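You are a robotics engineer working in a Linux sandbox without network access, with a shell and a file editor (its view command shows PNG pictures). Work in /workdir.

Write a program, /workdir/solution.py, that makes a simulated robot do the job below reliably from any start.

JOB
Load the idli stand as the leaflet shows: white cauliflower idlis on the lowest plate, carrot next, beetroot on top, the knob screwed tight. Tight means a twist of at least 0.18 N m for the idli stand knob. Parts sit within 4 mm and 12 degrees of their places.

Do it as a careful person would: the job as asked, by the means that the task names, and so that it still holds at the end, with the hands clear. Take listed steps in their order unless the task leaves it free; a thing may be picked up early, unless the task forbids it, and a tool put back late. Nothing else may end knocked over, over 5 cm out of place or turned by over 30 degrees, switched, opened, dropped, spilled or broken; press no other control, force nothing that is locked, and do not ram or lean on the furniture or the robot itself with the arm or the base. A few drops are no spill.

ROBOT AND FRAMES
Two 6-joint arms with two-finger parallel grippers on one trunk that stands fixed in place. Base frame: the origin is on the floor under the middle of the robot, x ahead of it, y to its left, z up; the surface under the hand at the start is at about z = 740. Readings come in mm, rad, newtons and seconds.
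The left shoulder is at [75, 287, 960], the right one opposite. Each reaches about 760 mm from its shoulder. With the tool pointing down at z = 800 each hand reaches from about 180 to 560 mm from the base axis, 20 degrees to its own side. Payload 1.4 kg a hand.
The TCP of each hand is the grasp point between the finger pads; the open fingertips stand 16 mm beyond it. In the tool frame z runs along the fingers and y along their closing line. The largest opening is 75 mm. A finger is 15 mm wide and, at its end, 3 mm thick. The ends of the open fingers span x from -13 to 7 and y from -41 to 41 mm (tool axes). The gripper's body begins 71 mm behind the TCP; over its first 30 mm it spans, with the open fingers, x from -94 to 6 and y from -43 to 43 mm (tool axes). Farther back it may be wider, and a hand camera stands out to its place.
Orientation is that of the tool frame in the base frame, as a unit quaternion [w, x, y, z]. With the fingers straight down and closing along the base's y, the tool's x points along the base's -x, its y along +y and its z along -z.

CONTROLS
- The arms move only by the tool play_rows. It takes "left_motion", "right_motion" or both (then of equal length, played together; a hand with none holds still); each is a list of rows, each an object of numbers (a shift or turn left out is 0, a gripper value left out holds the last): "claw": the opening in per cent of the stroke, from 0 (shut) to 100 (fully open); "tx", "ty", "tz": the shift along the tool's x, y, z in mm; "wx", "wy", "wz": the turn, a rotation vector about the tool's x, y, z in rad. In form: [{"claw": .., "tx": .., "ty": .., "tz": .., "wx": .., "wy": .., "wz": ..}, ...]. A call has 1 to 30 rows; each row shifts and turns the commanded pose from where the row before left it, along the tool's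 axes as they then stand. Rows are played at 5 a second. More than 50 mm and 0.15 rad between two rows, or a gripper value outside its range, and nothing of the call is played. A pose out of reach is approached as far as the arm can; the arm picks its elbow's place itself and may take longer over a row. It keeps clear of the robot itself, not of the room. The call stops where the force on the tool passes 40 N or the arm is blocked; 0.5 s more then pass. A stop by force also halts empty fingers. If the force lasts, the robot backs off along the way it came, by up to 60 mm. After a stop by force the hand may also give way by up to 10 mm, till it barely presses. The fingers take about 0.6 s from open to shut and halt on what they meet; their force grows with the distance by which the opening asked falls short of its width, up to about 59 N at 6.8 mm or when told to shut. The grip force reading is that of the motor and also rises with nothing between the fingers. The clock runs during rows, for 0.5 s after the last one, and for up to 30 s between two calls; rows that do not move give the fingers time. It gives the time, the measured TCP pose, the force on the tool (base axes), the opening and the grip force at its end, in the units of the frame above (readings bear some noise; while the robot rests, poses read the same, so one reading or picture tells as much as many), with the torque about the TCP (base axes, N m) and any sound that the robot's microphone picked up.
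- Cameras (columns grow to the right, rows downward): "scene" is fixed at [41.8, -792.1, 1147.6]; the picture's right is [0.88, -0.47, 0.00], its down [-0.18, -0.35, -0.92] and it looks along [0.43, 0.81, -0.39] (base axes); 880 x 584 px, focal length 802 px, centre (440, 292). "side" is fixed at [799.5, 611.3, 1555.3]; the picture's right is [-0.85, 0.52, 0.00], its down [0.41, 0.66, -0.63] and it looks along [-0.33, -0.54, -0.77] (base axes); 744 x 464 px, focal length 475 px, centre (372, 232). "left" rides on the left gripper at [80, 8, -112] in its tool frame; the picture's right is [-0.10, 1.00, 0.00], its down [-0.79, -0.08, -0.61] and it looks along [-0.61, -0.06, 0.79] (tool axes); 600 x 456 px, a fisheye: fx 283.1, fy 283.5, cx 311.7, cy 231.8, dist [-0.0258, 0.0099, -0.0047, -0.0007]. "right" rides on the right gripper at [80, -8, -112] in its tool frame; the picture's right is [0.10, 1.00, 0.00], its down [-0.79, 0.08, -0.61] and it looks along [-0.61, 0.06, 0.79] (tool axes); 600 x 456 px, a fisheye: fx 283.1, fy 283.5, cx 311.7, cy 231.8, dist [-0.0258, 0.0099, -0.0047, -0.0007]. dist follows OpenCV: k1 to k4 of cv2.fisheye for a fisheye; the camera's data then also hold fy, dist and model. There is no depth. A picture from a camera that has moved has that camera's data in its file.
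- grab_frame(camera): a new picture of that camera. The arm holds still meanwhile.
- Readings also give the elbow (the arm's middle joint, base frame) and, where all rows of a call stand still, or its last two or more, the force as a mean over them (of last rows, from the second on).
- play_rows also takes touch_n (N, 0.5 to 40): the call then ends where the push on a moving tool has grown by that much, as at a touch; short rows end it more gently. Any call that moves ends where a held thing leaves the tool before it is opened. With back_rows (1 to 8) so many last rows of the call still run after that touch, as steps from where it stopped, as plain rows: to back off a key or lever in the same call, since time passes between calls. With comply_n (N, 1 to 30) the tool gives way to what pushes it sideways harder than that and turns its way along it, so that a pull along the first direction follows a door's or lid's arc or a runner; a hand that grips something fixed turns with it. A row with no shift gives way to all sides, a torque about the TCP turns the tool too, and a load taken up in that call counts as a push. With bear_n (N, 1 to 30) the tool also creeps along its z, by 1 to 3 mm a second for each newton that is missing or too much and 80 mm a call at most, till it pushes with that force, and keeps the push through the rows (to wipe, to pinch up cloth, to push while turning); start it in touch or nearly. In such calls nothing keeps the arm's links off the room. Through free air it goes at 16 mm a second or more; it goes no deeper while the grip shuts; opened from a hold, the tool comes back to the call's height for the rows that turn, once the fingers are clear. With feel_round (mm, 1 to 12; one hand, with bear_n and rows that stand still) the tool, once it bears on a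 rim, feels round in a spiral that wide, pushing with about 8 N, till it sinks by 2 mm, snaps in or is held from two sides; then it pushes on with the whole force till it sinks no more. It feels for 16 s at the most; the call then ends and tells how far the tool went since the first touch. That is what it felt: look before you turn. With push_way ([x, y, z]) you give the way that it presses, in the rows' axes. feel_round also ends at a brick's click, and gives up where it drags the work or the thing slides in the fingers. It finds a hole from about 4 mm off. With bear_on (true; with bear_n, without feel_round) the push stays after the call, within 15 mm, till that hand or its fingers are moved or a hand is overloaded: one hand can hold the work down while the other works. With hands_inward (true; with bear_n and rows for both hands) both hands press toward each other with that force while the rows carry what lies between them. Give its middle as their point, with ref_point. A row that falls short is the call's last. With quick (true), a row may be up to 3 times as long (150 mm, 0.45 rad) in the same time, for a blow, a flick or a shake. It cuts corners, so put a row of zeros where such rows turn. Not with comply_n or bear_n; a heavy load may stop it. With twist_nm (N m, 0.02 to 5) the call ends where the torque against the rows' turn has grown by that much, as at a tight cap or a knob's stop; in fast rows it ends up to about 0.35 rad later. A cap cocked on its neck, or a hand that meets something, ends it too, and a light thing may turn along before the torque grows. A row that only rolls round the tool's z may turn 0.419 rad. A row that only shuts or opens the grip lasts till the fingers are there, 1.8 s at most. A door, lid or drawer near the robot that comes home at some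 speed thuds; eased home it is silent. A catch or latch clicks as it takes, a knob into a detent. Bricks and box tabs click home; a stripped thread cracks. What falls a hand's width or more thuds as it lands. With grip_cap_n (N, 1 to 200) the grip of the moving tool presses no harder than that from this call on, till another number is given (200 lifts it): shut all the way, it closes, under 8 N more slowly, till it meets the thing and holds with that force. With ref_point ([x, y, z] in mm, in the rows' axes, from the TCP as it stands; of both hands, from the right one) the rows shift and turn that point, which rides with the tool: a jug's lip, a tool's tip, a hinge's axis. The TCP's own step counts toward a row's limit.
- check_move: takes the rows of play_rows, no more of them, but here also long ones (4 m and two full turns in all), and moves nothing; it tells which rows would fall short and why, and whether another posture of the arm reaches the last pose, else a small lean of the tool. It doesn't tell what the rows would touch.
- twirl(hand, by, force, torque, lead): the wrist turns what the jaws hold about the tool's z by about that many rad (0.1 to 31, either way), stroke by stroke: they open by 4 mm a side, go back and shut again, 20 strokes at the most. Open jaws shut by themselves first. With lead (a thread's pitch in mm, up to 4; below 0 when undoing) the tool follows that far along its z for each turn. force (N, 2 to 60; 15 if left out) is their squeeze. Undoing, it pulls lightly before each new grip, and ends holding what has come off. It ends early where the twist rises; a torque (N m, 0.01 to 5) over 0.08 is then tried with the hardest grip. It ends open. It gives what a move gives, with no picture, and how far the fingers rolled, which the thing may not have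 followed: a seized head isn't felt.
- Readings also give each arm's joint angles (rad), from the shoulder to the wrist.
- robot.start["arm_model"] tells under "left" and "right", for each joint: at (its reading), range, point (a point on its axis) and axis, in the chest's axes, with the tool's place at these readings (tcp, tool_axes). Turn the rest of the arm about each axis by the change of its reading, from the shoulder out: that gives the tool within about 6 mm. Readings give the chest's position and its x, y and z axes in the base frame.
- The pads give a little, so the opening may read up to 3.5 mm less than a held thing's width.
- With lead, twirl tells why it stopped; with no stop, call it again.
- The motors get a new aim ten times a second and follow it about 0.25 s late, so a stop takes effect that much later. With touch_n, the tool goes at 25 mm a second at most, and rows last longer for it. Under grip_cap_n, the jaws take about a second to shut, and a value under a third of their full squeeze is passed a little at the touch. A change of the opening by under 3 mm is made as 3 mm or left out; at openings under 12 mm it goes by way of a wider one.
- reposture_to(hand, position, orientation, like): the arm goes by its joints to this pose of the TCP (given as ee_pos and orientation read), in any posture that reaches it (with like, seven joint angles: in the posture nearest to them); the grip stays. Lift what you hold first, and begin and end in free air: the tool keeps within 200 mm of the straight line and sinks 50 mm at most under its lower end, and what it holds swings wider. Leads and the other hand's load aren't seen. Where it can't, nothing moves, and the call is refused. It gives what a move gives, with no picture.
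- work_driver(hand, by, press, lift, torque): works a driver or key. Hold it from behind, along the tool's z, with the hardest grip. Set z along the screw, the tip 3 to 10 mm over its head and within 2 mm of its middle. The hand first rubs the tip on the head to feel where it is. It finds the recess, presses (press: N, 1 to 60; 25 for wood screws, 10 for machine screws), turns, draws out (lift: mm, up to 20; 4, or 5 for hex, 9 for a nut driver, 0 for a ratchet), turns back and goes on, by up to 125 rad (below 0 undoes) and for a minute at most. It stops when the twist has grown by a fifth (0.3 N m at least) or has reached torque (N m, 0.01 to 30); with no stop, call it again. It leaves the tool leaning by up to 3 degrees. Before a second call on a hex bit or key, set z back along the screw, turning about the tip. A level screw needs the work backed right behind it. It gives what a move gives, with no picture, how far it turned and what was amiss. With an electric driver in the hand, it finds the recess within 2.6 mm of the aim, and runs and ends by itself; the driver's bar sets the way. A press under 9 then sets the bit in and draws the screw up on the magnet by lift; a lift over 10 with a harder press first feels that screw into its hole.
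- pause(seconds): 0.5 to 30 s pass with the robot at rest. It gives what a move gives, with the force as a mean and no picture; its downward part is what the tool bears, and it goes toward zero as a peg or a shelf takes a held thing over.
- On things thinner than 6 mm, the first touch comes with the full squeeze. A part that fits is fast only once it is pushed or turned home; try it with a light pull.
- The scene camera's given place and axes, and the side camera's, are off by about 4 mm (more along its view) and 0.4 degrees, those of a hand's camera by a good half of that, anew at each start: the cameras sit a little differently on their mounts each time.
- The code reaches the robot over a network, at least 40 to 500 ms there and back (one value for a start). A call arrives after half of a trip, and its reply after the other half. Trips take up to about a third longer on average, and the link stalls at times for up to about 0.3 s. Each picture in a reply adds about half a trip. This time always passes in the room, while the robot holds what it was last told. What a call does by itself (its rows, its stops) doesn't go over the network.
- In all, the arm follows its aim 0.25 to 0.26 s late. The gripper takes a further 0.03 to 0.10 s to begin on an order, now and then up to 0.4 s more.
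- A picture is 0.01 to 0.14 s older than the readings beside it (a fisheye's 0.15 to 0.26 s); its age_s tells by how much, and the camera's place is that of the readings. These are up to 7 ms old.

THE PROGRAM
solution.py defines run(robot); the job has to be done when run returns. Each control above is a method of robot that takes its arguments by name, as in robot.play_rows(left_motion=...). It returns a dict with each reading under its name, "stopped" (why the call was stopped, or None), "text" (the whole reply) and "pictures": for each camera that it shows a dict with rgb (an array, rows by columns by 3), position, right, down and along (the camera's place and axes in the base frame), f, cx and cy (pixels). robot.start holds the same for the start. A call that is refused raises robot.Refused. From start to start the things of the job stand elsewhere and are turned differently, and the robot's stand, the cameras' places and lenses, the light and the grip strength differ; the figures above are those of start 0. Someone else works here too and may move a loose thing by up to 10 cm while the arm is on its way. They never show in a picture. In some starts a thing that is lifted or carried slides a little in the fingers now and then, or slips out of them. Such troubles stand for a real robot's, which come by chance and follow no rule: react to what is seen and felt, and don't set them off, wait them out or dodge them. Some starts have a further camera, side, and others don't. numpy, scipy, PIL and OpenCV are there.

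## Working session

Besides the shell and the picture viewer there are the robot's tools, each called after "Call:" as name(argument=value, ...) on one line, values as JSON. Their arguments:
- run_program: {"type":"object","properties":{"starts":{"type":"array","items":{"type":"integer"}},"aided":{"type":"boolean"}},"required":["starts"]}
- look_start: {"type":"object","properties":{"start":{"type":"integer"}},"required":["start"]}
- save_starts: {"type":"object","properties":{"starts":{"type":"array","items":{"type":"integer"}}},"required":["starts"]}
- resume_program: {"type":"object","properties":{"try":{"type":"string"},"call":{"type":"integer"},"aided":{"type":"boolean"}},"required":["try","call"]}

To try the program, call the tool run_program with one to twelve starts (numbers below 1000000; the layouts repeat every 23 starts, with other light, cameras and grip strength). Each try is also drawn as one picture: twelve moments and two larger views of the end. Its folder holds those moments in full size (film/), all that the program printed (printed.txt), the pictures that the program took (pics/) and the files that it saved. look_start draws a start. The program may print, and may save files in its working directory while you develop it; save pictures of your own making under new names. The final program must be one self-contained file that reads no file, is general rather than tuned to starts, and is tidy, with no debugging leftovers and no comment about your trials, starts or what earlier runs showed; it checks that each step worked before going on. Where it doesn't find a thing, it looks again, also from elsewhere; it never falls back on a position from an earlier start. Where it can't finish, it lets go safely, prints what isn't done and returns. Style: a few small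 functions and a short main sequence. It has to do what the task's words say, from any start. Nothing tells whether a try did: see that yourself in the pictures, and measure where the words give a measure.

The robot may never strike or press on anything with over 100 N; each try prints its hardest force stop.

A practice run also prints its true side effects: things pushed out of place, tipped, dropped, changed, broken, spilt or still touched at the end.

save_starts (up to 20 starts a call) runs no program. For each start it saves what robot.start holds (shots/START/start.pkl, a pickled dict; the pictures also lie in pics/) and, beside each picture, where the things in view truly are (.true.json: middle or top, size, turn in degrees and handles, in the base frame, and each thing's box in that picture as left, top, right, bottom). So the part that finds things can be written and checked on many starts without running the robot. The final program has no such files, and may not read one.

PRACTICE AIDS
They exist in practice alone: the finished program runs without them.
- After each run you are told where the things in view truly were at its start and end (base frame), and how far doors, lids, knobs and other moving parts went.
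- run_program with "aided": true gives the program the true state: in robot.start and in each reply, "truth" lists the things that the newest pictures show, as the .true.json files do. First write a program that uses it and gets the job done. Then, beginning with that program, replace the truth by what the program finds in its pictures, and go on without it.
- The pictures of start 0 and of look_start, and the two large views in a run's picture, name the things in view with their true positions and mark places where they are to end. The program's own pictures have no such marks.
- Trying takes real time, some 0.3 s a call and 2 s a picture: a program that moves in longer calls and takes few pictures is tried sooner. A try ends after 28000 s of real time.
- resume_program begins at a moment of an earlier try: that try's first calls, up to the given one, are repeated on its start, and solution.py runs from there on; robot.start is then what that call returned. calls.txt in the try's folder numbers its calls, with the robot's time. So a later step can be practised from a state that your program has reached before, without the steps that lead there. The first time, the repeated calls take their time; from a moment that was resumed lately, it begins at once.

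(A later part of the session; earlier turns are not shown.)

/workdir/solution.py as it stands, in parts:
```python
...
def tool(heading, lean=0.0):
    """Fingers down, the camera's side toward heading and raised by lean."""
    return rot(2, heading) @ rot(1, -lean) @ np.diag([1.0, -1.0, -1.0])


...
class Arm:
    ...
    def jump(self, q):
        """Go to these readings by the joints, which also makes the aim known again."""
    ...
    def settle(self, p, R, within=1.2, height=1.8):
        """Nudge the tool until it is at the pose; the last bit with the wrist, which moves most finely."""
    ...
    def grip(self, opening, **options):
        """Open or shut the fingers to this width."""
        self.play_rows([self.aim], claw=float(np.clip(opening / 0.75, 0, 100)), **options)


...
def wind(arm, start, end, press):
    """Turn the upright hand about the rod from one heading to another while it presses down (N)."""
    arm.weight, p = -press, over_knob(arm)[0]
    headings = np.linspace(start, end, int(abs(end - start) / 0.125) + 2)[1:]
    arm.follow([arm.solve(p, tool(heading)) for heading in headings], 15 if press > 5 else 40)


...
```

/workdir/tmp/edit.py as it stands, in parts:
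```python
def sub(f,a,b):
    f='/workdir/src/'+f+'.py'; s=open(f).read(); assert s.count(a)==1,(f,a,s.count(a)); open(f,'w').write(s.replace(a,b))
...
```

```bash
cd /workdir && cat src/d_map.py; cat tmp/drift.py; ls runs | tail -30
```

```text
# ---------------------------------------------------------------- the map and the arms' errors

# An arm's errors: joint offsets, what is left of them near the present posture, bending under weight,
# shift and tilt of its mount, shift and turn of its camera, and the way in which it strays when stretched.
OFFSET, LOCAL, BENDING, SHIFT, TILT, CAMERA_SHIFT, CAMERA_TURN, STRAY = map(
    slice, (0, 6, 12, 16, 19, 21, 24, 27), (6, 12, 16, 19, 21, 24, 27, 30))
PASSING = np.r_[LOCAL, STRAY]  # these hold only near the posture in which they were measured
USUAL_ERRORS = np.r_[0, 0.008, 0, 0, 0, 0,
                     0, 0, 0, 0, 0, 0,
                     0.0008, 0.0005, 0.008, 0.012,
                     0, 0, -3, 0, -0.018,
                     0, 0, -2, 0, 0, 0,
                     0, 0, 0]
ERROR_SPREAD = np.r_[0.008, 0.01, 0.01, 0.055, 0.04, 0.055,
                     0.002, 0.0015, 0.0015, 0.004, 0.004, 0.005,
                     0.0006, 0.0012, 0.004, 0.01,
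                     14, 7, 5, 0.005, 0.008,
                     2.5, 2.5, 3, 0.004, 0.004, 0.002,
                     0.6, 0.6, 0.15]
ERRORS = len(USUAL_ERRORS)
CELL = 4.0  # the table as a grid
CELLS = np.array([[(x, y, TABLE) for y in np.arange(-640, 640, CELL)] for x in np.arange(140, 760, CELL)])
OUTWARD = np.array([[1, 0, 0], [0, 1, 0], [0, -1, 0]])  # ahead, left and right


def kind_of(name):
    return 'idli' if name in COLOURS else name


class Thing:
    """A thing in the map."""

    def __init__(self, world, name):
        self.world, self.name, self.kind, self.part = world, name, kind_of(name), name.split()[-1]
        self.slot = np.arange(len(world.x), len(world.x) + 3)
        self.sightings, self.last_seen, self.yaw, self.failed_headings = 0, -1, None, []

    @property
    def c(self):
        return self.world.x[self.slot]

    @property
    def in_view(self):
        """Whether the newest picture shows it."""
        return self.last_seen == self.world.looks

    def yaw_after(self, start, end):
        """Its yaw once a hand that took it at one heading has turned to another."""
        return end if self.yaw is None else self.yaw + end - start

    def doubt(self, heading):
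        """Note that it could not be taken at this heading, so that it is looked at again."""
        self.sightings = min(self.sightings - 1, 2)
        self.failed_headings.append(heading)

    def note(self, sighting, counts):
        self.sightings, self.last_seen = self.sightings + counts, self.world.looks
        if sighting.axes is not None:
            yaw = np.arctan2(sighting.axes[1, 0], sighting.axes[0, 0])
            self.yaw = yaw if self.yaw is None or self.kind in FALLEN else self.yaw + wrap(yaw - self.yaw, QUARTER)


class World:
    """A Kalman filter over both arms' errors and the places of the things."""

    def __init__(self):
        self.x, self.P = np.tile(USUAL_ERRORS, 2), np.diag(np.tile(ERROR_SPREAD, 2) ** 2)
        self.things, self.looks, self.todo = [], 0, [*PARTS, 'tightening']
        self.bare = np.zeros(CELLS.shape[:2])  # above zero where the table shows
        self.extent = np.array([620.0, 400, 400])  # how far outward nothing stands but the job's things
        self.site = self.stand = None  # the stand's place of work; once it is there, its foot or top plate
        self.seat, self.filled = FIRST_SEAT, []  # the top of the stack on the rod; the top plate's cups in use

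    def loose(self, *parts):
        """The well-seen parts of these sorts that lie on the table, the nearest to the site first."""
        things = [t for t in self.things if t.part in parts and t.sightings > 1 and t is not self.stand]
        return things if self.site is None else sorted(things, key=lambda t: apart(t.c, self.site))

    @property
    def stand_lost(self):
        """Whether the stand is gone from its place, or has yet to be seen there again."""
        return self.stand and not (self.stand in self.things and self.stand.sightings)

    def missing(self):
        """The names of the parts that are still needed and not in the map."""
        needed = [name for name in self.todo if name in PARTS for _ in range(4 if name in COLOURS else 1)]
        served = [name for name in self.todo[:1] if name in COLOURS] * len(self.filled)
        lost = [self.stand.name] if self.stand_lost else []
        return Counter(needed) - Counter(served + [t.part for t in self.loose(*PARTS)]) + Counter(lost)

    def overhangs(self, c, radius):
        """Whether the stand's plates are in the way above a thing of this radius on the table."""
        return self.stand and c[2] < EAVES < self.stand.c[2] and apart(c, self.stand.c) < 87 + radius

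    def way_out(self, c, radius):
        """The direction in which such a thing can leave its place."""
        return rot(2, bearing(self.stand.c, c)) @ [0.9, 0, 0.4] if self.overhangs(c, radius) else UP

    def half_hidden(self, kind, c):
        """Whether this may be a small part that is missing, in the shade of the plates."""
        radius = SHAPES[kind][0]
        return radius < 30 and self.overhangs(c, radius + 15) and kind in map(kind_of, self.missing())

    def cup(self, index):
        """The middle of an idli that sits in this cup of the top plate."""
        return self.stand.c + rot(2, self.stand.yaw) @ CUPS[index]

    def add(self, name, c, spread=(60, 60, 0.5)):
        thing = Thing(self, name)
        self.x, self.P = np.r_[self.x, c], np.pad(self.P, (0, 3))
        self.P[thing.slot, thing.slot] = np.square(spread)
        self.things.append(thing)
        return thing

    def forget(self, thing):
        self.things = [t for t in self.things if t is not thing]

    def loosen(self, thing, spread):
        """Allow for the thing having been nudged."""
        self.P[thing.slot[:2], thing.slot[:2]] += spread ** 2

    def fade(self, slot, keep, spread):
        """Forget part of what is known about these states."""
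        self.x[slot] *= keep
        self.P[slot] *= keep
        self.P[:, slot] *= keep
        self.P[slot, slot] += (1 - keep ** 2) * spread ** 2

    def compare(self, pairs, arm, view, sway, blur):
        """For (thing, sighting) pairs: how they differ, how that depends on the state, and its noise."""
        H, noise = np.zeros((3 * len(pairs), len(self.x))), np.zeros((3 * len(pairs),) * 2)
        for i, (thing, s) in enumerate(pairs):
            rows = slice(3 * i, 3 * i + 3)
            H[rows, arm.slot] = -sway[:3] - np.cross(sway[3:].T, s.c - view.t).T
            H[rows, thing.slot] = np.eye(3)
            noise[rows, rows] = s.cov * blur ** 2
        return np.ravel([s.c - thing.c for thing, s in pairs]), H, noise

    def correct(self, difference, H, noise):
        """The Kalman filter's update."""
        gain = np.linalg.solve(H @ self.P @ H.T + noise, H @ self.P).T
        self.x = self.x + gain @ difference
        self.P = self.P - gain @ H @ self.P
        self.P = (self.P + self.P.T) / 2

    def pair_up(self, sightings, reach):
        """Pair sightings with known things within reach, by the shift on which most of them agree."""
        near = [(t, s) for s, t in product(sightings, self.things)
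                if t.name == s.name and np.linalg.norm(t.c - s.c) < reach]
        offsets = np.reshape([(s.c - t.c)[:2] for t, s in near], (-1, 2))
        gaps = np.linalg.norm(offsets - np.r_[[[0, 0]], offsets][:, None], axis=2)
        gaps = gaps[np.argmax((gaps < 18).sum(1) + 2 * (np.arange(len(gaps)) == 0))]
        pairs = {}
        for i in gaps.argsort():
            thing, s = near[i]
            if gaps[i] < 40 and thing not in pairs and s not in pairs.values():
                pairs[thing] = s
        return list(pairs.items())

    def agreeing(self, pairs, compare):
        """The pairs without those that disagree with the others or with what is known."""
        pairs = list(pairs)
        while pairs:
            difference, H, noise = compare(pairs)
            W = np.linalg.inv(H @ self.P @ H.T + noise)
            pulls = (W @ difference).reshape(-1, 3)
            misfits = [p @ np.linalg.solve(W[3 * i:3 * i + 3, 3 * i:3 * i + 3], p) for i, p in enumerate(pulls)]
            if max(misfits) < 25:
                break
            pairs.pop(np.argmax(misfits))
        return pairs

    def find(self, arm, view, sway):
        """The sightings in a picture, and the (kind, height) that it was searched for."""
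        lift = sway[2] + np.cross(sway[3:].T, 150 * view.R[:, 2])[:, 2]
        slack = 4 + 2 * np.sqrt(lift @ self.P[np.ix_(arm.slot, arm.slot)] @ lift)
        kinds = [kind for kind in BANDS if kind not in FALLEN or FALLEN[kind] in self.missing()]
        searched = [(kind, SHAPES[kind][1]) for kind in kinds]
        if self.stand and self.stand.kind == 'plate':
            searched.insert(0, ('plate', self.stand.c[2]))
        expected = sorted(((t.kind, t.c) for t in self.things), key=lambda e: (-SHAPES[e[0]][0], -e[1][2]))
        guesses = list(view.guesses(searched))
        expected += [guess for guess in guesses if self.half_hidden(*guess)]
        return [s for s in view.sightings(expected, guesses, slack) if distances(s.c).min() < CELL], searched

    def admit(self, sighting, owner, searched):
        """For a clear sighting that the map does not explain: its owner was nudged, or else it is a new thing."""
        if owner:
            self.loosen(owner, 30)
            dev.log('   nudged', sighting.name, sighting.c - owner.c)  #dev
            return owner
        heights = [SHAPES[sighting.kind][1], *(z for kind, z in searched if kind == sighting.kind)]
        return self.add(sighting.name, [*sighting.c[:2], min(heights, key=lambda z: abs(z - sighting.c[2]))])

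    def take_in(self, arm, view, blur):
        """Correct the map by a picture; with a blur above 1 only roughly."""
        view.t, view.R, sway = arm.camera()
        sightings, searched = self.find(arm, view, sway)
        compare = partial(self.compare, arm=arm, view=view, sway=sway, blur=blur)
        pairs = self.pair_up(sightings, 35 if blur == 1 else 110)
        if 2 * len(self.agreeing(pairs, compare)) < sum(apart(t.c, s.c) < 15 for t, s in pairs):
            self.P[arm.slot, arm.slot] += (0.2 * ERROR_SPREAD) ** 2  # it is the arm that is off, not the things
            dev.log('   doubt arm', [s.c - t.c for t, s in pairs])  #dev
        unmoved, owners = dict(self.agreeing(pairs, compare)), {s: t for t, s in pairs}
        for s in sightings:
            clear = s.quality > 0.8 and s.seen > 0.6
            if (clear or self.half_hidden(s.kind, s.c)) and owners.get(s) not in unmoved:
                owners[s] = self.admit(s, owners.get(s), searched)
        if pairs := self.agreeing([(t, s) for s, t in owners.items()], compare):
            self.correct(*compare(pairs))
        for thing, s in pairs:
            thing.note(s, blur == 1)
            if thing.sightings > 2:
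                self.extent = np.maximum(self.extent, OUTWARD @ thing.c + SHAPES[thing.kind][0] + [25, 90, 90])
        view.t, view.R, _ = arm.camera()
        self.prune(view)
        view.pairs = pairs  #dev

    def prune(self, view):
        """Forget things where the picture shows bare green or another thing."""
        shown = [t for t in self.things if t.in_view]
        for thing in self.things:
            radius = SHAPES[thing.kind][0]
            if thing not in shown:
                replaced = any(apart(t.c, thing.c) < 0.7 * (radius + SHAPES[t.kind][0]) for t in shown)
                cover = view.inside(view.solid, thing.c, 0.8 * radius)
                gone = cover is not None and cover < 0.1 and view.slant(thing.c) < 1.1
                if replaced or gone:
                    self.forget(thing)
                    dev.log('   pruned', thing.name, thing.c, thing.sightings, replaced)  #dev
        if self.stand and self.stand not in self.things:
            self.follow_stand()

    def follow_stand(self):
        """If the stand shows elsewhere, take that for its place."""
        for thing in self.things:
            if thing.name == self.stand.name and abs(thing.c[2] - self.stand.c[2]) < 12:
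                thing.yaw = self.stand.yaw if thing.yaw is None else thing.yaw
                self.stand = thing

    def note_table(self, view):
        """Vote on which cells of the table are bare but for the steel parts; newer pictures count for more."""
        pixels = view.project(CELLS)
        near = np.linalg.norm(CELLS - view.t, axis=-1) < 2.2 * (view.t[2] - TABLE)
        shown = near & (view.at(view.free, pixels) > 0.5)
        green = (abs(view.at(view.hue, pixels) + 0.02) < 0.08) & (view.at(view.grey, pixels) > 0.45)
        self.bare = np.where(shown, 0.75 * self.bare + green - 0.5, self.bare)
        for thing in self.things:
            if thing.kind != 'idli' and thing.sightings > 1:
                self.bare[distances(thing.c) < SHAPES[thing.kind][0] + 8] = 2

    def room(self):
        """For each cell, how far the bare table reaches around it."""
        patches = ndimage.label(self.bare <= 0)[0]
        taken = (patches > 0) & (np.bincount(patches.ravel())[patches] > 150)  # smaller ones are what the parts hid
        return CELL * ndimage.distance_transform_edt(np.pad(~taken, 1))[1:-1, 1:-1]


def distances(c):
    """From each cell of the table to c."""
    return np.hypot(CELLS[..., 0] - c[0], CELLS[..., 1] - c[1])


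import sys,glob; sys.path.insert(0,'/workdir/dev')
import dev,numpy as np; from core import *
np.set_printoptions(precision=0,suppress=True)
def trace(run):
    L=dev.load(run); cmd={}; out=[]
    for n,e in enumerate(L):
        r,kw=e['r'],e['kw']
        if e['name']=='reposture_to': cmd[kw['hand']]=[np.array(kw['position']),Rotation.from_quat(np.roll(kw['orientation'],-1)).as_matrix(),0]
        if e['name']=='play_rows':
            h='left' if 'left_motion' in kw else 'right'; p,R,k=cmd[h]
            for row in kw[h+'_motion']:
                p=p+R@[row[a] for a in('tx','ty','tz')]; R=R@turn([row[a] for a in('wx','wy','wz')]); k+=1
            cmd[h]=[p,R,k]; q=np.delete(r[h+'_joint angles'],2)
            out.append((n,h,k,1000*(inverse(1 if h=='left' else -1,p,R)-q),kw[h+'_motion'][0].get('claw'),len(kw[h+'_motion'])))
    return out
if __name__=='__main__':
    for run in sys.argv[1:]:
        T=trace(run); G=[t for t in T if t[4]==0]
        print(run.split('/')[-1],' '.join(f'{t[2]}:{t[3][0]:.0f}' for t in G[-14:]),'| worst before',np.abs([t[3] for t in G[:-13]]).max(0),max(t[2] for t in G[:-13]))
018_start60
018_start65
018_start950
018_start955
018_start961
018_start968
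019_start67
019_start68
019_start70
019_start71
019_start72
019_start73
019_start74
019_start75
019_start76
019_start77
019_start79
019_start84
020_start75
020_start801
020_start802
020_start803
020_start806
020_start807
021_start803
021_start806
021_start807
021_start811
021_start820
021_start823
```

```bash
cd /workdir && python3 tmp/drift.py runs/021_start820 runs/021_start803 runs/021_start806 runs/021_start807 runs/021_start811; cat src/b_kin.py; cat dev/build.py
```

```text
021_start820 93:0 218:4 286:-0 354:2 429:8 506:7 584:15 662:7 740:19 818:21 895:22 974:25 1052:29 23:2 | worst before [ 7. 20. 17. 22.  8.  9.] 310
021_start803 313:8 362:4 472:4 539:-2 608:-2 674:-5 742:-3 811:-4 876:-5 942:-6 1012:-6 1078:-9 1146:-4 1216:-5 | worst before [ 8. 19. 14. 21. 10. 10.] 526
021_start806 260:-2 25:1 132:-2 205:-2 272:-3 338:-5 406:-2 472:-3 538:-3 604:-2 672:-0 740:-0 810:-3 899:-2 | worst before [ 7. 20. 13. 15. 13.  8.] 360
021_start807 407:8 526:3 663:-2 728:4 796:2 861:2 928:2 994:6 1062:2 1130:-3 1198:8 1264:6 1332:3 1406:4 | worst before [ 8. 21. 18. 16. 11.  8.] 647
021_start811 64:6 137:-0 250:-2 318:7 386:5 456:7 533:3 609:3 678:4 746:5 815:5 884:5 959:3 1041:-3 | worst before [ 6. 18. 12. 15. 12.  6.] 431
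# ---------------------------------------------------------------- geometry of the arms

LOW = np.array([-2.583, -1.536, 0.55, -1.536, 0.035, -2.059])
HIGH = np.array([3.019, 2.059, 3.054, 1.536, 3.107, 2.059])
UPPER_ARM, FOREARM, FOREARM_BEND, WRIST, HAND = 264.0, 252.25, 0.2402, 74.0, np.array([44.0, 0, 166.3])


def rot(axis, angle):
    """Turn about the x, y or z axis (0, 1, 2)."""
    i, j, R = (axis + 1) % 3, (axis + 2) % 3, np.eye(3)
    R[i, i] = R[j, j] = np.cos(angle)
    R[j, i] = np.sin(angle)
    R[i, j] = -R[j, i]
    return R


def turn(vector):
    return cv2.Rodrigues(np.array(vector, float))[0]


def turn_of(R):
    return Rotation.from_matrix(R).as_rotvec()


def wrap(angle, period=2 * np.pi):
    return (angle + period / 2) % period - period / 2


def ring(n):
    angles = np.arange(n) * 2 * np.pi / n
    return np.c_[np.cos(angles), np.sin(angles), np.zeros(n)]


def grid(spans, counts):
    """All points of an even grid around zero."""
    lines = [np.linspace(-span, span, n) for span, n in zip(spans, counts)]
    return np.stack(np.meshgrid(*lines), -1).reshape(-1, len(lines))


def apart(a, b):
    """Distance on the table."""
    return np.hypot(a[0] - b[0], a[1] - b[1])


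def bearing(a, b):
    """Direction on the table from a to b."""
    return np.arctan2(b[1] - a[1], b[0] - a[0])


def tool(heading, lean=0.0):
    """Fingers down, the camera's side toward heading and raised by lean."""
    return rot(2, heading) @ rot(1, -lean) @ np.diag([1.0, -1.0, -1.0])


def shoulder(side):
    return np.array([60.0, 300.0 * side, 960.0])


def forward(side, q):
    """The tool's place and axes, and the places of the joints between shoulder and hand."""
    R = rot(2, -side * q[0])
    joints = [shoulder(side) + 20 * R[:, 0]]
    for pitch, length in zip(np.cumsum(q[1:4]) - [0, FOREARM_BEND, 0], (UPPER_ARM, FOREARM, WRIST)):
        joints.append(joints[-1] + length * (R @ [np.sin(pitch), 0, np.cos(pitch)]))
    R = R @ rot(1, q[1:4].sum()) @ rot(0, -side * (q[4] - np.pi / 2)) @ rot(2, -side * q[5])
    return joints[-1] + R @ HAND, R, joints


def inverse(side, p, R):
    """Joint angles for a pose of the tool; the elbow is stretched where it is too far."""
    w = p - R @ HAND - shoulder(side)
    azimuth = np.arctan2(w[1], w[0])
    M = rot(2, -azimuth) @ R
    pitch, yaw = np.arctan2(M[0, 2], M[2, 2]) % (2 * np.pi), -np.arcsin(np.clip(M[1, 2], -1, 1))
    N = (rot(1, pitch) @ rot(0, yaw)).T @ M
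    r, h = np.hypot(w[0], w[1]) - 20 - WRIST * np.sin(pitch), w[2] - WRIST * np.cos(pitch)
    bend = np.arccos(np.clip((r * r + h * h - UPPER_ARM ** 2 - FOREARM ** 2) / (2 * UPPER_ARM * FOREARM), -1, 1))
    lift = np.arctan2(r, h) - np.arctan2(FOREARM * np.sin(bend), UPPER_ARM + FOREARM * np.cos(bend))
    elbow = bend + FOREARM_BEND
    return np.array([-side * azimuth, lift, elbow, pitch - lift - elbow, np.pi / 2 - side * yaw,
                     -side * np.arctan2(N[1, 0], N[0, 0])])


def leeway(q):
    """How far the joints are from their limits."""
    return min((q - LOW).min(), (HIGH - q).min())


def limited(q):
    """The nearest angles that the joints can take."""
    return np.clip(q, LOW + 0.02, HIGH - 0.02)


def weight_torques(side, q, load):
    """Rough torque (N m) of the arm's own weight and a load (N) on its four middle joints."""
    p, R, joints = forward(side, q)
    masses = [(1.3, (joints[0] + joints[1]) / 2), (1.0, (joints[1] + joints[2]) / 2), (0.6, joints[3]),
              (0.7, p - R @ [44, 0, 110]), (load / 9.8, p)]
    swung = rot(2, -side * q[0])
    axes = [swung[:, 1]] * 3 + [-side * (swung @ rot(1, q[1:4].sum()))[:, 0]]
    moments = [sum(m * (c - joint) for m, c in masses[i:]) for i, joint in enumerate(joints)]
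    return np.array([9.8e-3 * (m[0] * a[1] - m[1] * a[0]) for m, a in zip(moments, axes)])


import glob,re,sys
def build(): return ''.join(open(f).read() for f in sorted(glob.glob('/workdir/src/[a-z]_*.py')))
if __name__=='__main__':
    s=build(); d=s.replace('import cv2\n','import cv2\nimport dev\n',1); open('/workdir/dev/core.py','w').write(d)
    if sys.argv[1:2]==['dev']:
        if len(sys.argv)>2: d=d.replace('dev.Tape(robot)',f'dev.Tape(robot,"/workdir/runs/{sys.argv[2]}",{sys.argv[3]})')
        open('/workdir/solution.py','w').write("import os,sys; os.environ['OMP_NUM_THREADS']=os.environ['OPENBLAS_NUM_THREADS']='1'; sys.path.insert(0,'/workdir/dev')\n"+d)
    if sys.argv[1:2]==['final']:
        open('/workdir/solution.py','w').write(''.join(l for l in s.splitlines(True) if not l.rstrip().endswith('#dev')))
```

```bash
cd /workdir && cat tmp/edit.py && python3 - <<'E'
import sys; sys.path.insert(0,'tmp')
from edit import sub
sub('h_job' if False else 'src/h_job.py' if False else 'h_job.py',"x","x") if False else None
E
cat dev/lay.py | head -80
```

```text
def sub(f,a,b):
    f='/workdir/src/'+f+'.py'; s=open(f).read(); assert s.count(a)==1,(f,a,s.count(a)); open(f,'w').write(s.replace(a,b))
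def between(f,a,b,new):
    f='/workdir/src/'+f+'.py'; s=open(f).read(); i=s.index(a); j=s.index(b,i+1) if b else len(s); open(f,'w').write(s[:i]+new+s[j:])
"""Lays the knob and two spacers on their sides, to try the recovery (starts 900-999 only)."""
import os,types,dev,numpy as np
def lay(arms,G):
    try: n=int(os.getcwd().split('start')[-1])
    except ValueError: return
    if 800<=n<900: return tuck(arms,G,n)
    if not 900<=n<1000: return
    g=types.SimpleNamespace(**G); world=arms[0].world; rng=np.random.default_rng(n); spots=[]; DEG,UP=g.DEG,g.UP
    for t in world.loose('knob')+world.loose('spacer')[:3*(n<950)]:
        try:
            grip=g.choose_grip(arms,t,[[t.c+55*UP]],(-45,-48))
            if not grip: continue
            arm=grip.arm; c=t.c.copy(); g.hover(arms,t,grip); g.take(t,grip); done=False
            for lean in (38,30,20):
                for h in rng.permutation(g.HEADINGS):
                    R=g.tool(h,lean*DEG); p=np.r_[c[:2],759 if t.kind=='knob' else 755]
                    if np.isfinite(g.awkwardness(arm,[p,p+55*UP],R,g.hand_balls(45),g.obstacles(arm))):
                        g.travel(arm,p+55*UP,R); arm.line(p+10*UP,R); arm.line(p,R); g.let_go(arm); done=True
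                        dev.log('LAID',t.kind,p,h/DEG,lean-grip.lean/DEG); break
                if done: break
            if not done: g.let_go(arm)
            spots.append(c); b=world.add('knob',np.r_[c[:2],765]); b.sightings=3; b.fake=True
        except g.Trouble as e:
            dev.log('TROUBLE',e); g.free_hands(arms)
    world.things=[t for t in world.things if not hasattr(t,'fake')]
    dev.log('SABOTAGED',spots); dev.truth()
    if n<950: return
    def redo():
        for t in list(world.things):
            if t.part=='knob': world.forget(t)
        g.search(arms); dev.log('KNOBS',[(t.name,t.c) for t in world.loose('knob')])
    redo(); world.site=g.choose_site(arms)
    for t in world.loose('knob')[:1]:
        if t.kind!='fallen knob': break
        t.yaw+=np.pi
        for plan in (((38,33,25),None,-84*DEG),((-48,-52,-45),None,84*DEG)):
            for c in [t.c]+g.free_places(world,t.kind,t.c,arms):
                grip=g.choose_grip(arms,t,[[c,c+55*UP]],*plan)
                if grip: break
            if grip: break
        if not grip: dev.log('NO FLIP'); break
        arm=grip.arm; g.hover(arms,t,grip); g.take(t,grip)
        R=g.tool(grip.end,grip.lean+grip.swing); p=np.r_[c[:2],752.]
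        g.travel(arm,p+55*UP,R); arm.line(p+10*UP,R); arm.line(p,R); g.let_go(arm); dev.log('FLIPPED',p)
        redo()
    if n>=975: return
    for _ in range(8):
        try:
            g.free_hands(arms); g.search(arms); t=world.loose('knob')[0]; dev.log('KNOB IS',t.name,t.c)
            if t.kind=='knob': break
            g.shift(arms,t)
        except g.Trouble as e: dev.log('TROUBLE',e)
    raise g.Stuck('test over')
def tuck(arms,G,n):
    """Starts 800-899: a part is set down beside the foot, and forgotten once some plates are on."""
    g=types.SimpleNamespace(**G); world=arms[0].world; rng=np.random.default_rng(n); UP=g.UP; state={}
    part=('spacer','knob')[n%4==3]; plates=1+n%3; real=G['clear_site']
    if n>=820: part,plates='beetroot',1+n%2
    def clear(arms):
        if not world.stand: return real(arms)
        if 'at' not in state:
            real(arms)
            for _ in range(60):
                b=rng.choice([-1,1])*rng.uniform(30,115)*g.DEG; r=rng.uniform(80,97)+4*(part=='knob')+13*(n>=820)
                c=np.r_[world.stand.c[:2]+r*np.array([np.cos(b),np.sin(b)]),g.SHAPES[g.kind_of(part)][1]]
                if world.room().flat[g.distances(c).argmin()]<25+12*(n>=820) or any(g.apart(t.c,c)<g.SHAPES[t.kind][0]+35+12*(n>=820) for t in world.things if t is not world.stand): continue
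                t=world.loose(part)[-1]; grip=g.choose_grip(arms,t,[[c,c+55*UP]],(0,-20,-40))
                if grip:
                    g.hover(arms,t,grip); g.take(t,grip); state['at']=g.set_down(grip.arm,c,grip.end); dev.log('TUCKED',part,c,r,b/g.DEG,'plates',plates); break
            else: state['at']=None; dev.log('NOT TUCKED')
    loose=g.World.loose; done=dev.done
    def hidden(s,*parts):
        L=loose(s,*parts)
        return [t for t in L if not(state.get('at') and 'free' not in state and t.part==part and g.apart(t.c,s.stand.c)<115)]
    def step(W):
        done(W)
        if state.get('at') and 'free' not in state and W.todo.count('plate')==3-plates and W.todo[0]=='spacer':
            state['free']=1; G['clear_site']=real
            for t in loose(W,part):
                if g.apart(t.c,W.stand.c)<115: W.forget(t)
```

```bash
cd /workdir && python3 - <<'E'
import sys; sys.path.insert(0,'tmp')
from edit import sub
sub('h_job',"""    arm.grip(how.opening)
    wind(arm, heading, first, 0)
    arm.settle(p, tool(first))
""","""    arm.grip(how.opening)
    arm.jump(arm.q)
    wind(arm, heading, first, 0)
    arm.settle(p, tool(first))
""")
E
python3 dev/build.py dev && python3 -c "import ast;ast.parse(open('solution.py').read())"
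```

```text
(no output)
```

Call:
run_program(starts=[820,823,806,101,102,103])

```text
start 820: the program ran to its end; ended at 1518 s after 893 calls; force stops 0; side effects: none; picture: runs/022_start820/film.png
truly, at the start (base frame, mm): idli stand foot middle [513.0, 42.0, 825.0], turned -103.0 degrees; spacer middle [319.0, 22.0, 748.0], turned 110.0 degrees; idli plate middle [279.0, 252.0, 754.0], turned -89.0 degrees; small cauliflower idli middle [268.0, -138.0, 757.0], turned -103.0 degrees; small cauliflower idli middle [339.0, -217.0, 757.0], turned 2.0 degrees; small cauliflower idli middle [332.0, -366.0, 757.0], turned -71.0 degrees; small cauliflower idli middle [410.0, -295.0, 757.0], turned 154.0 degrees; spacer middle [403.0, 26.0, 748.0], turned -20.0 degrees; idli plate middle [491.0, 288.0, 754.0], turned -50.0 degrees; small carrot idli middle [265.0, -213.0, 757.0], turned 154.0 degrees; small carrot idli middle [259.0, -363.0, 757.0], turned -160.0 degrees; small carrot idli middle [336.0, -292.0, 757.0], turned 98.0 degrees; small carrot idli middle [416.0, -145.0, 757.0], turned -43.0 degrees; spacer middle [216.0, -10.0, 748.0], turned 123.0 degrees; idli plate middle [370.0, 435.0, 754.0], turned -105.0 degrees; small beetroot idli middle [262.0, -288.0, 757.0], turned 74.0 degrees
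truly, at the end (base frame, mm): idli stand foot middle [329.0, 73.0, 825.0], turned -167.0 degrees; spacer middle [329.0, 73.0, 846.0], turned -176.0 degrees; idli plate middle [328.0, 73.0, 780.0], turned -78.0 degrees; small cauliflower idli middle [369.0, 47.0, 784.0], turned -92.0 degrees; small cauliflower idli middle [288.0, 99.0, 784.0], turned 107.0 degrees; small cauliflower idli middle [355.0, 115.0, 784.0], turned -78.0 degrees; small cauliflower idli middle [302.0, 32.0, 784.0], turned 116.0 degrees; spacer middle [328.0, 73.0, 802.0], turned -74.0 degrees; idli plate middle [329.0, 73.0, 824.0], turned -168.0 degrees; small carrot idli middle [355.0, 114.0, 828.0], turned 117.0 degrees; small carrot idli middle [369.0, 47.0, 828.0], turned -89.0 degrees; small carrot idli middle [288.0, 99.0, 828.0], turned 164.0 degrees; small carrot idli middle [302.0, 32.0, 828.0], turned -170.0 degrees; spacer middle [329.0, 74.0, 758.0], turned -38.0 degrees; idli plate middle [329.0, 73.0, 868.0], turned -166.0 degrees; small beetroot idli middle [371.0, 48.0, 872.0], turned 130.0 degrees
foot: the spacer slipped out of the fingers
foot: the fingers did not close squarely on the foot
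white: the idli slipped out of the fingers
beetroot: the idli slipped out of the fingers
knob: the knob slipped out of the fingers

start 823: the program ran to its end; ended at 1559 s after 845 calls; force stops 0; side effects: none; picture: runs/022_start823/film.png
truly, at the start (base frame, mm): idli stand foot middle [520.0, 17.0, 825.0], turned 108.0 degrees; spacer middle [324.0, 105.0, 748.0], turned 126.0 degrees; idli plate middle [375.0, 265.0, 754.0], turned -80.0 degrees; small cauliflower idli middle [396.0, -130.0, 757.0], turned -102.0 degrees; small cauliflower idli middle [468.0, -207.0, 757.0], turned 3.0 degrees; small cauliflower idli middle [463.0, -357.0, 757.0], turned -70.0 degrees; small cauliflower idli middle [539.0, -285.0, 757.0], turned 155.0 degrees; spacer middle [361.0, 10.0, 748.0], turned 59.0 degrees; idli plate middle [605.0, 301.0, 754.0], turned -87.0 degrees; small carrot idli middle [394.0, -205.0, 757.0], turned 155.0 degrees; small carrot idli middle [389.0, -355.0, 757.0], turned -159.0 degrees; small carrot idli middle [465.0, -282.0, 757.0], turned 99.0 degrees; small carrot idli middle [544.0, -135.0, 757.0], turned -43.0 degrees; spacer middle [315.0, -28.0, 748.0], turned -176.0 degrees; idli plate middle [470.0, 435.0, 754.0], turned -105.0 degrees; small beetroot idli middle [391.0, -280.0, 757.0], turned 75.0 degrees
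truly, at the end (base frame, mm): idli stand foot middle [312.0, 75.0, 825.0], turned 112.0 degrees; spacer middle [313.0, 75.0, 846.0], turned 88.0 degrees; idli plate middle [313.0, 75.0, 780.0], turned -157.0 degrees; small cauliflower idli middle [330.0, 120.0, 784.0], turned 179.0 degrees; small cauliflower idli middle [357.0, 57.0, 784.0], turned -36.0 degrees; small cauliflower idli middle [268.0, 93.0, 784.0], turned 94.0 degrees; small cauliflower idli middle [294.0, 29.0, 784.0], turned 130.0 degrees; spacer middle [312.0, 75.0, 802.0], turned -172.0 degrees; idli plate middle [312.0, 74.0, 824.0], turned -155.0 degrees; small carrot idli middle [329.0, 120.0, 828.0], turned 116.0 degrees; small carrot idli middle [266.0, 91.0, 828.0], turned 130.0 degrees; small carrot idli middle [358.0, 57.0, 828.0], turned 62.0 degrees; small carrot idli middle [295.0, 29.0, 828.0], turned -30.0 degrees; spacer middle [313.0, 75.0, 890.0], turned 154.0 degrees; idli plate middle [312.0, 74.0, 868.0], turned -71.0 degrees; small beetroot idli middle [333.0, 118.0, 872.0], turned 35.0 degrees
foot: the fingers did not close squarely on the foot
spacer: something keeps the hand from the spacer

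start 806: the program ran to its end; ended at 1349 s after 591 calls; force stops 0; side effects: none; picture: runs/022_start806/film.png
truly, at the start (base frame, mm): idli stand foot middle [488.0, 58.0, 825.0], turned -93.0 degrees; spacer middle [373.0, -19.0, 748.0], turned -69.0 degrees; idli plate middle [371.0, 264.0, 754.0], turned -84.0 degrees; small cauliflower idli middle [436.0, -142.0, 757.0], turned -100.0 degrees; small cauliflower idli middle [512.0, -216.0, 757.0], turned 5.0 degrees; small cauliflower idli middle [514.0, -366.0, 757.0], turned -67.0 degrees; small cauliflower idli middle [587.0, -290.0, 757.0], turned 157.0 degrees; spacer middle [630.0, 71.0, 748.0], turned 151.0 degrees; idli plate middle [570.0, 283.0, 754.0], turned -59.0 degrees; small carrot idli middle [438.0, -217.0, 757.0], turned 158.0 degrees; small carrot idli middle [440.0, -367.0, 757.0], turned -157.0 degrees; small carrot idli middle [513.0, -291.0, 757.0], turned 102.0 degrees; small carrot idli middle [584.0, -140.0, 757.0], turned -40.0 degrees; spacer middle [538.0, -43.0, 748.0], turned 154.0 degrees; idli plate middle [470.0, 435.0, 754.0], turned -105.0 degrees; small beetroot idli middle [439.0, -292.0, 757.0], turned 77.0 degrees
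truly, at the end (base frame, mm): idli stand foot middle [329.0, -22.0, 825.0], turned -130.0 degrees; spacer middle [328.0, -21.0, 802.0], turned 173.0 degrees; idli plate middle [329.0, -22.0, 780.0], turned -125.0 degrees; small cauliflower idli middle [376.0, -15.0, 785.0], turned -87.0 degrees; small cauliflower idli middle [281.0, -31.0, 784.0], turned 54.0 degrees; small cauliflower idli middle [320.0, 26.0, 784.0], turned 34.0 degrees; small cauliflower idli middle [337.0, -70.0, 784.0], turned -138.0 degrees; spacer middle [310.0, 66.0, 748.0], turned 121.0 degrees; idli plate middle [329.0, -22.0, 824.0], turned -130.0 degrees; small carrot idli middle [281.0, -26.0, 828.0], turned -176.0 degrees; small carrot idli middle [377.0, -18.0, 828.0], turned 150.0 degrees; small carrot idli middle [325.0, 27.0, 828.0], turned 128.0 degrees; small carrot idli middle [333.0, -70.0, 828.0], turned 21.0 degrees; spacer middle [328.0, -22.0, 846.0], turned 154.0 degrees; idli plate middle [329.0, -22.0, 868.0], turned -133.0 degrees; small beetroot idli middle [326.0, 25.0, 872.0], turned 77.0 degrees
foot: the fingers did not close squarely on the foot
carrot: the idli slipped out of the fingers
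spacer: the spacer cannot be moved
spacer: the spacer cannot be moved
spacer: the spacer cannot be moved
spacer: the spacer cannot be moved
spacer: the spacer cannot be moved
spacer: the spacer cannot be moved
spacer: the spacer cannot be moved
spacer: the spacer cannot be moved
spacer: the spacer cannot be moved
spacer: the spacer cannot be moved
Stopped: the step "spacer" did not work. Not done: spacer, knob, tightening

start 101: the program ran to its end; ended at 1193 s after 685 calls; force stops 0; side effects: none; picture: runs/022_start101/film.png
truly, at the start (base frame, mm): idli stand foot middle [469.0, 15.0, 825.0], turned -89.0 degrees; spacer middle [354.0, 68.0, 748.0], turned 13.0 degrees; idli plate middle [325.0, 215.0, 754.0], turned -80.0 degrees; small cauliflower idli middle [361.0, -181.0, 757.0], turned -103.0 degrees; small cauliflower idli middle [432.0, -259.0, 757.0], turned 2.0 degrees; small cauliflower idli middle [426.0, -409.0, 757.0], turned -70.0 degrees; small cauliflower idli middle [503.0, -337.0, 757.0], turned 154.0 degrees; spacer middle [369.0, 17.0, 748.0], turned 20.0 degrees; idli plate middle [524.0, 207.0, 754.0], turned -57.0 degrees; small carrot idli middle [358.0, -256.0, 757.0], turned 155.0 degrees; small carrot idli middle [352.0, -406.0, 757.0], turned -160.0 degrees; small carrot idli middle [429.0, -334.0, 757.0], turned 99.0 degrees; small carrot idli middle [509.0, -187.0, 757.0], turned -43.0 degrees; spacer middle [267.0, -244.0, 748.0], turned 72.0 degrees; idli plate middle [420.0, 385.0, 754.0], turned -105.0 degrees; small beetroot idli middle [355.0, -331.0, 757.0], turned 74.0 degrees
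truly, at the end (base frame, mm): idli stand foot middle [307.0, -5.0, 825.0], turned -51.0 degrees; spacer middle [307.0, -5.0, 890.0], turned 15.0 degrees; idli plate middle [307.0, -5.0, 780.0], turned -54.0 degrees; small cauliflower idli middle [258.0, 3.0, 784.0], turned 11.0 degrees; small cauliflower idli middle [314.0, 43.0, 784.0], turned 139.0 degrees; small cauliflower idli middle [355.0, -12.0, 784.0], turned -6.0 degrees; small cauliflower idli middle [300.0, -54.0, 784.0], turned 150.0 degrees; spacer middle [307.0, -4.0, 758.0], turned 41.0 degrees; idli plate middle [307.0, -5.0, 824.0], turned 37.0 degrees; small carrot idli middle [259.0, 2.0, 828.0], turned -176.0 degrees; small carrot idli middle [314.0, 43.0, 828.0], turned -159.0 degrees; small carrot idli middle [355.0, -12.0, 828.0], turned 88.0 degrees; small carrot idli middle [301.0, -54.0, 828.0], turned -55.0 degrees; spacer middle [307.0, -5.0, 846.0], turned 18.0 degrees; idli plate middle [307.0, -5.0, 868.0], turned -138.0 degrees; small beetroot idli middle [310.0, 43.0, 872.0], turned 69.0 degrees
foot: the fingers did not close squarely on the foot

start 102: the program ran to its end; ended at 1211 s after 701 calls; force stops 0; side effects: none; picture: runs/022_start102/film.png
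truly, at the start (base frame, mm): idli stand foot middle [500.0, 60.0, 825.0], turned -90.0 degrees; spacer middle [359.0, 48.0, 748.0], turned -3.0 degrees; idli plate middle [381.0, 243.0, 754.0], turned -87.0 degrees; small cauliflower idli middle [438.0, -133.0, 757.0], turned -108.0 degrees; small cauliflower idli middle [502.0, -217.0, 757.0], turned -3.0 degrees; small cauliflower idli middle [483.0, -366.0, 757.0], turned -75.0 degrees; small cauliflower idli middle [566.0, -300.0, 757.0], turned 149.0 degrees; spacer middle [393.0, 5.0, 748.0], turned 102.0 degrees; idli plate middle [574.0, 263.0, 754.0], turned -55.0 degrees; small carrot idli middle [429.0, -208.0, 757.0], turned 150.0 degrees; small carrot idli middle [410.0, -356.0, 757.0], turned -165.0 degrees; small carrot idli middle [493.0, -291.0, 757.0], turned 94.0 degrees; small carrot idli middle [585.0, -151.0, 757.0], turned -48.0 degrees; spacer middle [292.0, -65.0, 748.0], turned -96.0 degrees; idli plate middle [470.0, 435.0, 754.0], turned -105.0 degrees; small beetroot idli middle [419.0, -282.0, 757.0], turned 69.0 degrees
truly, at the end (base frame, mm): idli stand foot middle [356.0, 57.0, 825.0], turned -156.0 degrees; spacer middle [356.0, 58.0, 802.0], turned 2.0 degrees; idli plate middle [357.0, 57.0, 780.0], turned 24.0 degrees; small cauliflower idli middle [374.0, 102.0, 784.0], turned -171.0 degrees; small cauliflower idli middle [311.0, 74.0, 784.0], turned 41.0 degrees; small cauliflower idli middle [402.0, 39.0, 784.0], turned -19.0 degrees; small cauliflower idli middle [339.0, 11.0, 784.0], turned 177.0 degrees; spacer middle [356.0, 57.0, 846.0], turned 91.0 degrees; idli plate middle [357.0, 57.0, 824.0], turned 25.0 degrees; small carrot idli middle [403.0, 41.0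, 828.0], turned 94.0 degrees; small carrot idli middle [374.0, 102.0, 828.0], turned 173.0 degrees; small carrot idli middle [339.0, 11.0, 828.0], turned 48.0 degrees; small carrot idli middle [311.0, 74.0, 828.0], turned 5.0 degrees; spacer middle [356.0, 57.0, 758.0], turned -131.0 degrees; idli plate middle [356.0, 57.0, 868.0], turned -154.0 degrees; small beetroot idli middle [372.0, 103.0, 872.0], turned 43.0 degrees
foot: the fingers did not close squarely on the foot
carrot: the idli slipped out of the fingers

start 103: the program ran to its end; ended at 1376 s after 794 calls; force stops 0; side effects: none; picture: runs/022_start103/film.png
truly, at the start (base frame, mm): idli stand foot middle [485.0, -93.0, 825.0], turned 70.0 degrees; spacer middle [229.0, -52.0, 748.0], turned 147.0 degrees; idli plate middle [325.0, 115.0, 754.0], turned -80.0 degrees; small cauliflower idli middle [328.0, -286.0, 757.0], turned -89.0 degrees; small cauliflower idli middle [416.0, -345.0, 757.0], turned 16.0 degrees; small cauliflower idli middle [445.0, -492.0, 757.0], turned -57.0 degrees; small cauliflower idli middle [503.0, -404.0, 757.0], turned 168.0 degrees; spacer middle [307.0, -149.0, 748.0], turned -75.0 degrees; idli plate middle [520.0, 116.0, 754.0], turned -52.0 degrees; small carrot idli middle [343.0, -360.0, 757.0], turned 168.0 degrees; small carrot idli middle [373.0, -507.0, 757.0], turned -146.0 degrees; small carrot idli middle [430.0, -419.0, 757.0], turned 112.0 degrees; small carrot idli middle [473.0, -257.0, 757.0], turned -29.0 degrees; spacer middle [233.0, -306.0, 748.0], turned 147.0 degrees; idli plate middle [420.0, 285.0, 754.0], turned -105.0 degrees; small beetroot idli middle [358.0, -433.0, 757.0], turned 88.0 degrees
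truly, at the end (base frame, mm): idli stand foot middle [297.0, -86.0, 825.0], turned -3.0 degrees; spacer middle [298.0, -86.0, 890.0], turned 105.0 degrees; idli plate middle [297.0, -86.0, 780.0], turned -90.0 degrees; small cauliflower idli middle [263.0, -52.0, 784.0], turned -45.0 degrees; small cauliflower idli middle [331.0, -52.0, 784.0], turned 100.0 degrees; small cauliflower idli middle [332.0, -121.0, 784.0], turned -64.0 degrees; small cauliflower idli middle [263.0, -121.0, 784.0], turned 10.0 degrees; spacer middle [297.0, -86.0, 846.0], turned -159.0 degrees; idli plate middle [297.0, -87.0, 824.0], turned 86.0 degrees; small carrot idli middle [265.0, -50.0, 828.0], turned 173.0 degrees; small carrot idli middle [329.0, -124.0, 828.0], turned -141.0 degrees; small carrot idli middle [334.0, -55.0, 828.0], turned 157.0 degrees; small carrot idli middle [260.0, -118.0, 828.0], turned -177.0 degrees; spacer middle [297.0, -86.0, 758.0], turned 103.0 degrees; idli plate middle [297.0, -86.0, 868.0], turned -4.0 degrees; small beetroot idli middle [334.0, -54.0, 872.0], turned 44.0 degrees
foot: the fingers did not close squarely on the foot
white: the idli slipped out of the fingers
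```

```bash
cd /workdir && for r in runs/019_* runs/020_* runs/021_* runs/022_*; do echo "$r $(grep -c 'squarely on the foot' $r/printed.txt) $(grep -h 'gripped foot' $r/log.txt 2>/dev/null | cut -c1-60 | tr '\n' '|')"; done
```

```text
runs/019_start67 0 
runs/019_start68 0 
runs/019_start70 1 
runs/019_start71 1 
runs/019_start72 1 
runs/019_start73 1 
runs/019_start74 0 
runs/019_start75 1 
runs/019_start76 1 
runs/019_start77 1 
runs/019_start79 1 
runs/019_start84 1 
runs/020_start75 1   86  gripped foot 10.70 [-0.9 -0.9 -1.1]|  99  gripped foot 7.80 [1.5 0.1 1. ]|
runs/020_start801 1   78  gripped foot 10.50 [0.6 1.1 1.2]|  87  gripped foot 7.80 [-0.2 -0.4 -1. ]|
runs/020_start802 0  113  gripped foot 7.80 [-0.4  0.2 -1. ]|
runs/020_start803 0   88  gripped foot 7.80 [-0.9  1.9  0.2]|
runs/020_start806 3   59  gripped foot 10.70 [-1.9 -0.3 -1.2]|  72  gripped foot 7.80 [ 0.8 -0.5  0.4]| 110  gripped foot 9.90 [-0.3 -0.2  0.5]| 119  gripped foot 10.30 [-0.4 -0.3  0.5]| 128  gripped foot 7.80 [-0.8 -0.2 -0.7]|
runs/020_start807 1   75  gripped foot 10.60 [-1.  -0.1 -1.5]|  84  gripped foot 8.00 [-0.2  0.4 -3.9]|
runs/021_start803 0  102  gripped foot 7.80 [1.2 0.2 1.2]|
runs/021_start806 1   57  gripped foot 10.70 [-1.8  0.4 -0.4]|  73  gripped foot 7.80 [ 0.3  1.1 -1.5]|
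runs/021_start807 1   70  gripped foot 10.60 [-0.8 -0.2 -0.9]|  79  gripped foot 8.00 [-1.1  0.5  0.2]|
runs/021_start811 1   86  gripped foot 10.60 [ 0.   0.6 -1.9]|  95  gripped foot 8.00 [-2.1 -1.  -0.9]|
runs/021_start820 1  177  gripped foot 10.10 [ 1.4 -0.7 -1. ]| 187  gripped foot 7.80 [ 1.8 -0.8  0.5]|
runs/021_start823 4  100  gripped foot 10.50 [-0.4  0.1 -2. ]| 121  gripped foot 10.50 [ 0.5 -0.4  1.3]| 137  gripped foot 10.50 [-0.8 -0.4 -0.3]| 158  gripped foot 10.30 [-0.7 -1.1 -0.2]|
runs/022_start101 1   95  gripped foot 10.50 [-0.9  0.3 -2. ]| 108  gripped foot 7.80 [0.5 0.9 0.4]|
runs/022_start102 1   91  gripped foot 10.70 [-0.5  0.6 -0.2]| 100  gripped foot 7.80 [-0.4 -0.1  0.6]|
runs/022_start103 1   99  gripped foot 10.50 [-0.2  1.5 -2.4]| 108  gripped foot 7.80 [-0.6  0.3  0.1]|
runs/022_start806 1   57  gripped foot 10.50 [-0.1  0.4 -0.1]|  70  gripped foot 7.80 [ 0.5 -1.2  0.4]|
runs/022_start820 1  129  gripped foot 10.10 [-0.5  0.1 -0.5]| 138  gripped foot 7.80 [-1.6 -0.  -2.5]|
runs/022_start823 1   94  gripped foot 10.50 [-1.6  1.3 -2.9]| 106  gripped foot 7.80 [-0.6 -0.5 -0.1]|
```

```bash
cd /workdir && cat dev/lg.sh; grep -n -E 'TUCKED|TROUBLE|site|grip spacer' runs/022_start806/log.txt | cut -c1-200 | head -60
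```

```text
#!/bin/bash
# lg.sh RUN a b [pattern to drop]
awk -v a=$2 -v b=$3 '$1>=a && $1<=b' /workdir/runs/$1/log.txt | grep -vE "${4:-settle|TRUE}" | sed 's/ local .*//' | cut -c1-${W:-190}
40:  37 site [316. -24. 740.] [[412.93 420] [376.45 370]]
41:  37  grip spacer [367.2 -22.5 754.6] [right [270.   0. 270.   0.] 0] 3.95
58:  57 TROUBLE foot the fingers did not close squarely on the foot
60:  61 site [316. -24. 740.] [[412.93 420] [376.45 370]]
75:  80  grip spacer [296.9 131.8 755.4] [left [230.  25. 230.   0.] 0] 5.04
95:  99  grip spacer [624.   62.6 754.9] [left [140. -40. 110.   0.] 0] 5.10
107: 114 TUCKED spacer [303.4  66.  755. ] 94.63 99.98 plates 3
190: 205  grip spacer [ 325.2 -191.3  754.5] [right [ 90.  25. 330.   0.] 0] 6.71
287: 313 TROUBLE carrot the idli slipped out of the fingers
401: 399  grip spacer [530.8 -49.1 754.8] [right [320.  20. 320.   0.] 0] 7.44
597: 572  grip spacer [304.1  62.3 754.8] None inf
598: 572  grip spacer [304.1  62.3 754.8] None inf
599: 572  grip spacer [304.1  62.3 754.8] None inf
600: 572  grip spacer [304.1  62.3 754.8] None inf
601: 572  grip spacer [304.1  62.3 754.8] None inf
602: 572  grip spacer [304.1  62.3 754.8] None inf
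603: 572  grip spacer [304.1  62.3 754.8] None inf
604: 572  grip spacer [304.1  62.3 754.8] None inf
605: 572  grip spacer [304.1  62.3 754.8] None inf
606: 572  grip spacer [304.1  62.3 754.8] None inf
607: 572  grip spacer [304.1  62.3 754.8] None inf
608: 572  grip spacer [304.1  62.3 754.8] None inf
609: 572  grip spacer [304.1  62.3 754.8] None inf
610: 572  grip spacer [304.1  62.3 754.8] None inf
611: 572  grip spacer [304.1  62.3 754.8] None inf
612: 572  grip spacer [304.1  62.3 754.8] None inf
613: 572  grip spacer [304.1  62.3 754.8] None inf
614: 572  grip spacer [304.1  62.3 754.8] None inf
615: 572  grip spacer [304.1  62.3 754.8] None inf
616: 572  grip spacer [304.1  62.3 754.8] None inf
617: 572  grip spacer [304.1  62.3 754.8] None inf
618: 572  grip spacer [304.1  62.3 754.8] None inf
619: 572  grip spacer [304.1  62.3 754.8] None inf
620: 572  grip spacer [304.1  62.3 754.8] None inf
621: 572  grip spacer [304.1  62.3 754.8] None inf
622: 572  grip spacer [304.1  62.3 754.8] None inf
623: 572  grip spacer [304.1  62.3 754.8] None inf
624: 572  grip spacer [304.1  62.3 754.8] None inf
625: 572  grip spacer [304.1  62.3 754.8] None inf
626: 572  grip spacer [304.1  62.3 754.8] None inf
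627: 572  grip spacer [304.1  62.3 754.8] None inf
628: 572  grip spacer [304.1  62.3 754.8] None inf
629: 572  grip spacer [304.1  62.3 754.8] None inf
630: 572 TROUBLE spacer the spacer cannot be moved
634: 574  grip spacer [304.   62.3 754.8] None inf
635: 574  grip spacer [304.   62.3 754.8] None inf
636: 574  grip spacer [304.   62.3 754.8] None inf
637: 574  grip spacer [304.   62.3 754.8] None inf
638: 574  grip spacer [304.   62.3 754.8] None inf
639: 574  grip spacer [304.   62.3 754.8] None inf
640: 574  grip spacer [304.   62.3 754.8] None inf
641: 574  grip spacer [304.   62.3 754.8] None inf
642: 574  grip spacer [304.   62.3 754.8] None inf
643: 574  grip spacer [304.   62.3 754.8] None inf
644: 574  grip spacer [304.   62.3 754.8] None inf
645: 574  grip spacer [304.   62.3 754.8] None inf
646: 574  grip spacer [304.   62.3 754.8] None inf
647: 574  grip spacer [304.   62.3 754.8] None inf
648: 574  grip spacer [304.   62.3 754.8] None inf
649: 574  grip spacer [304.   62.3 754.8] None inf
```

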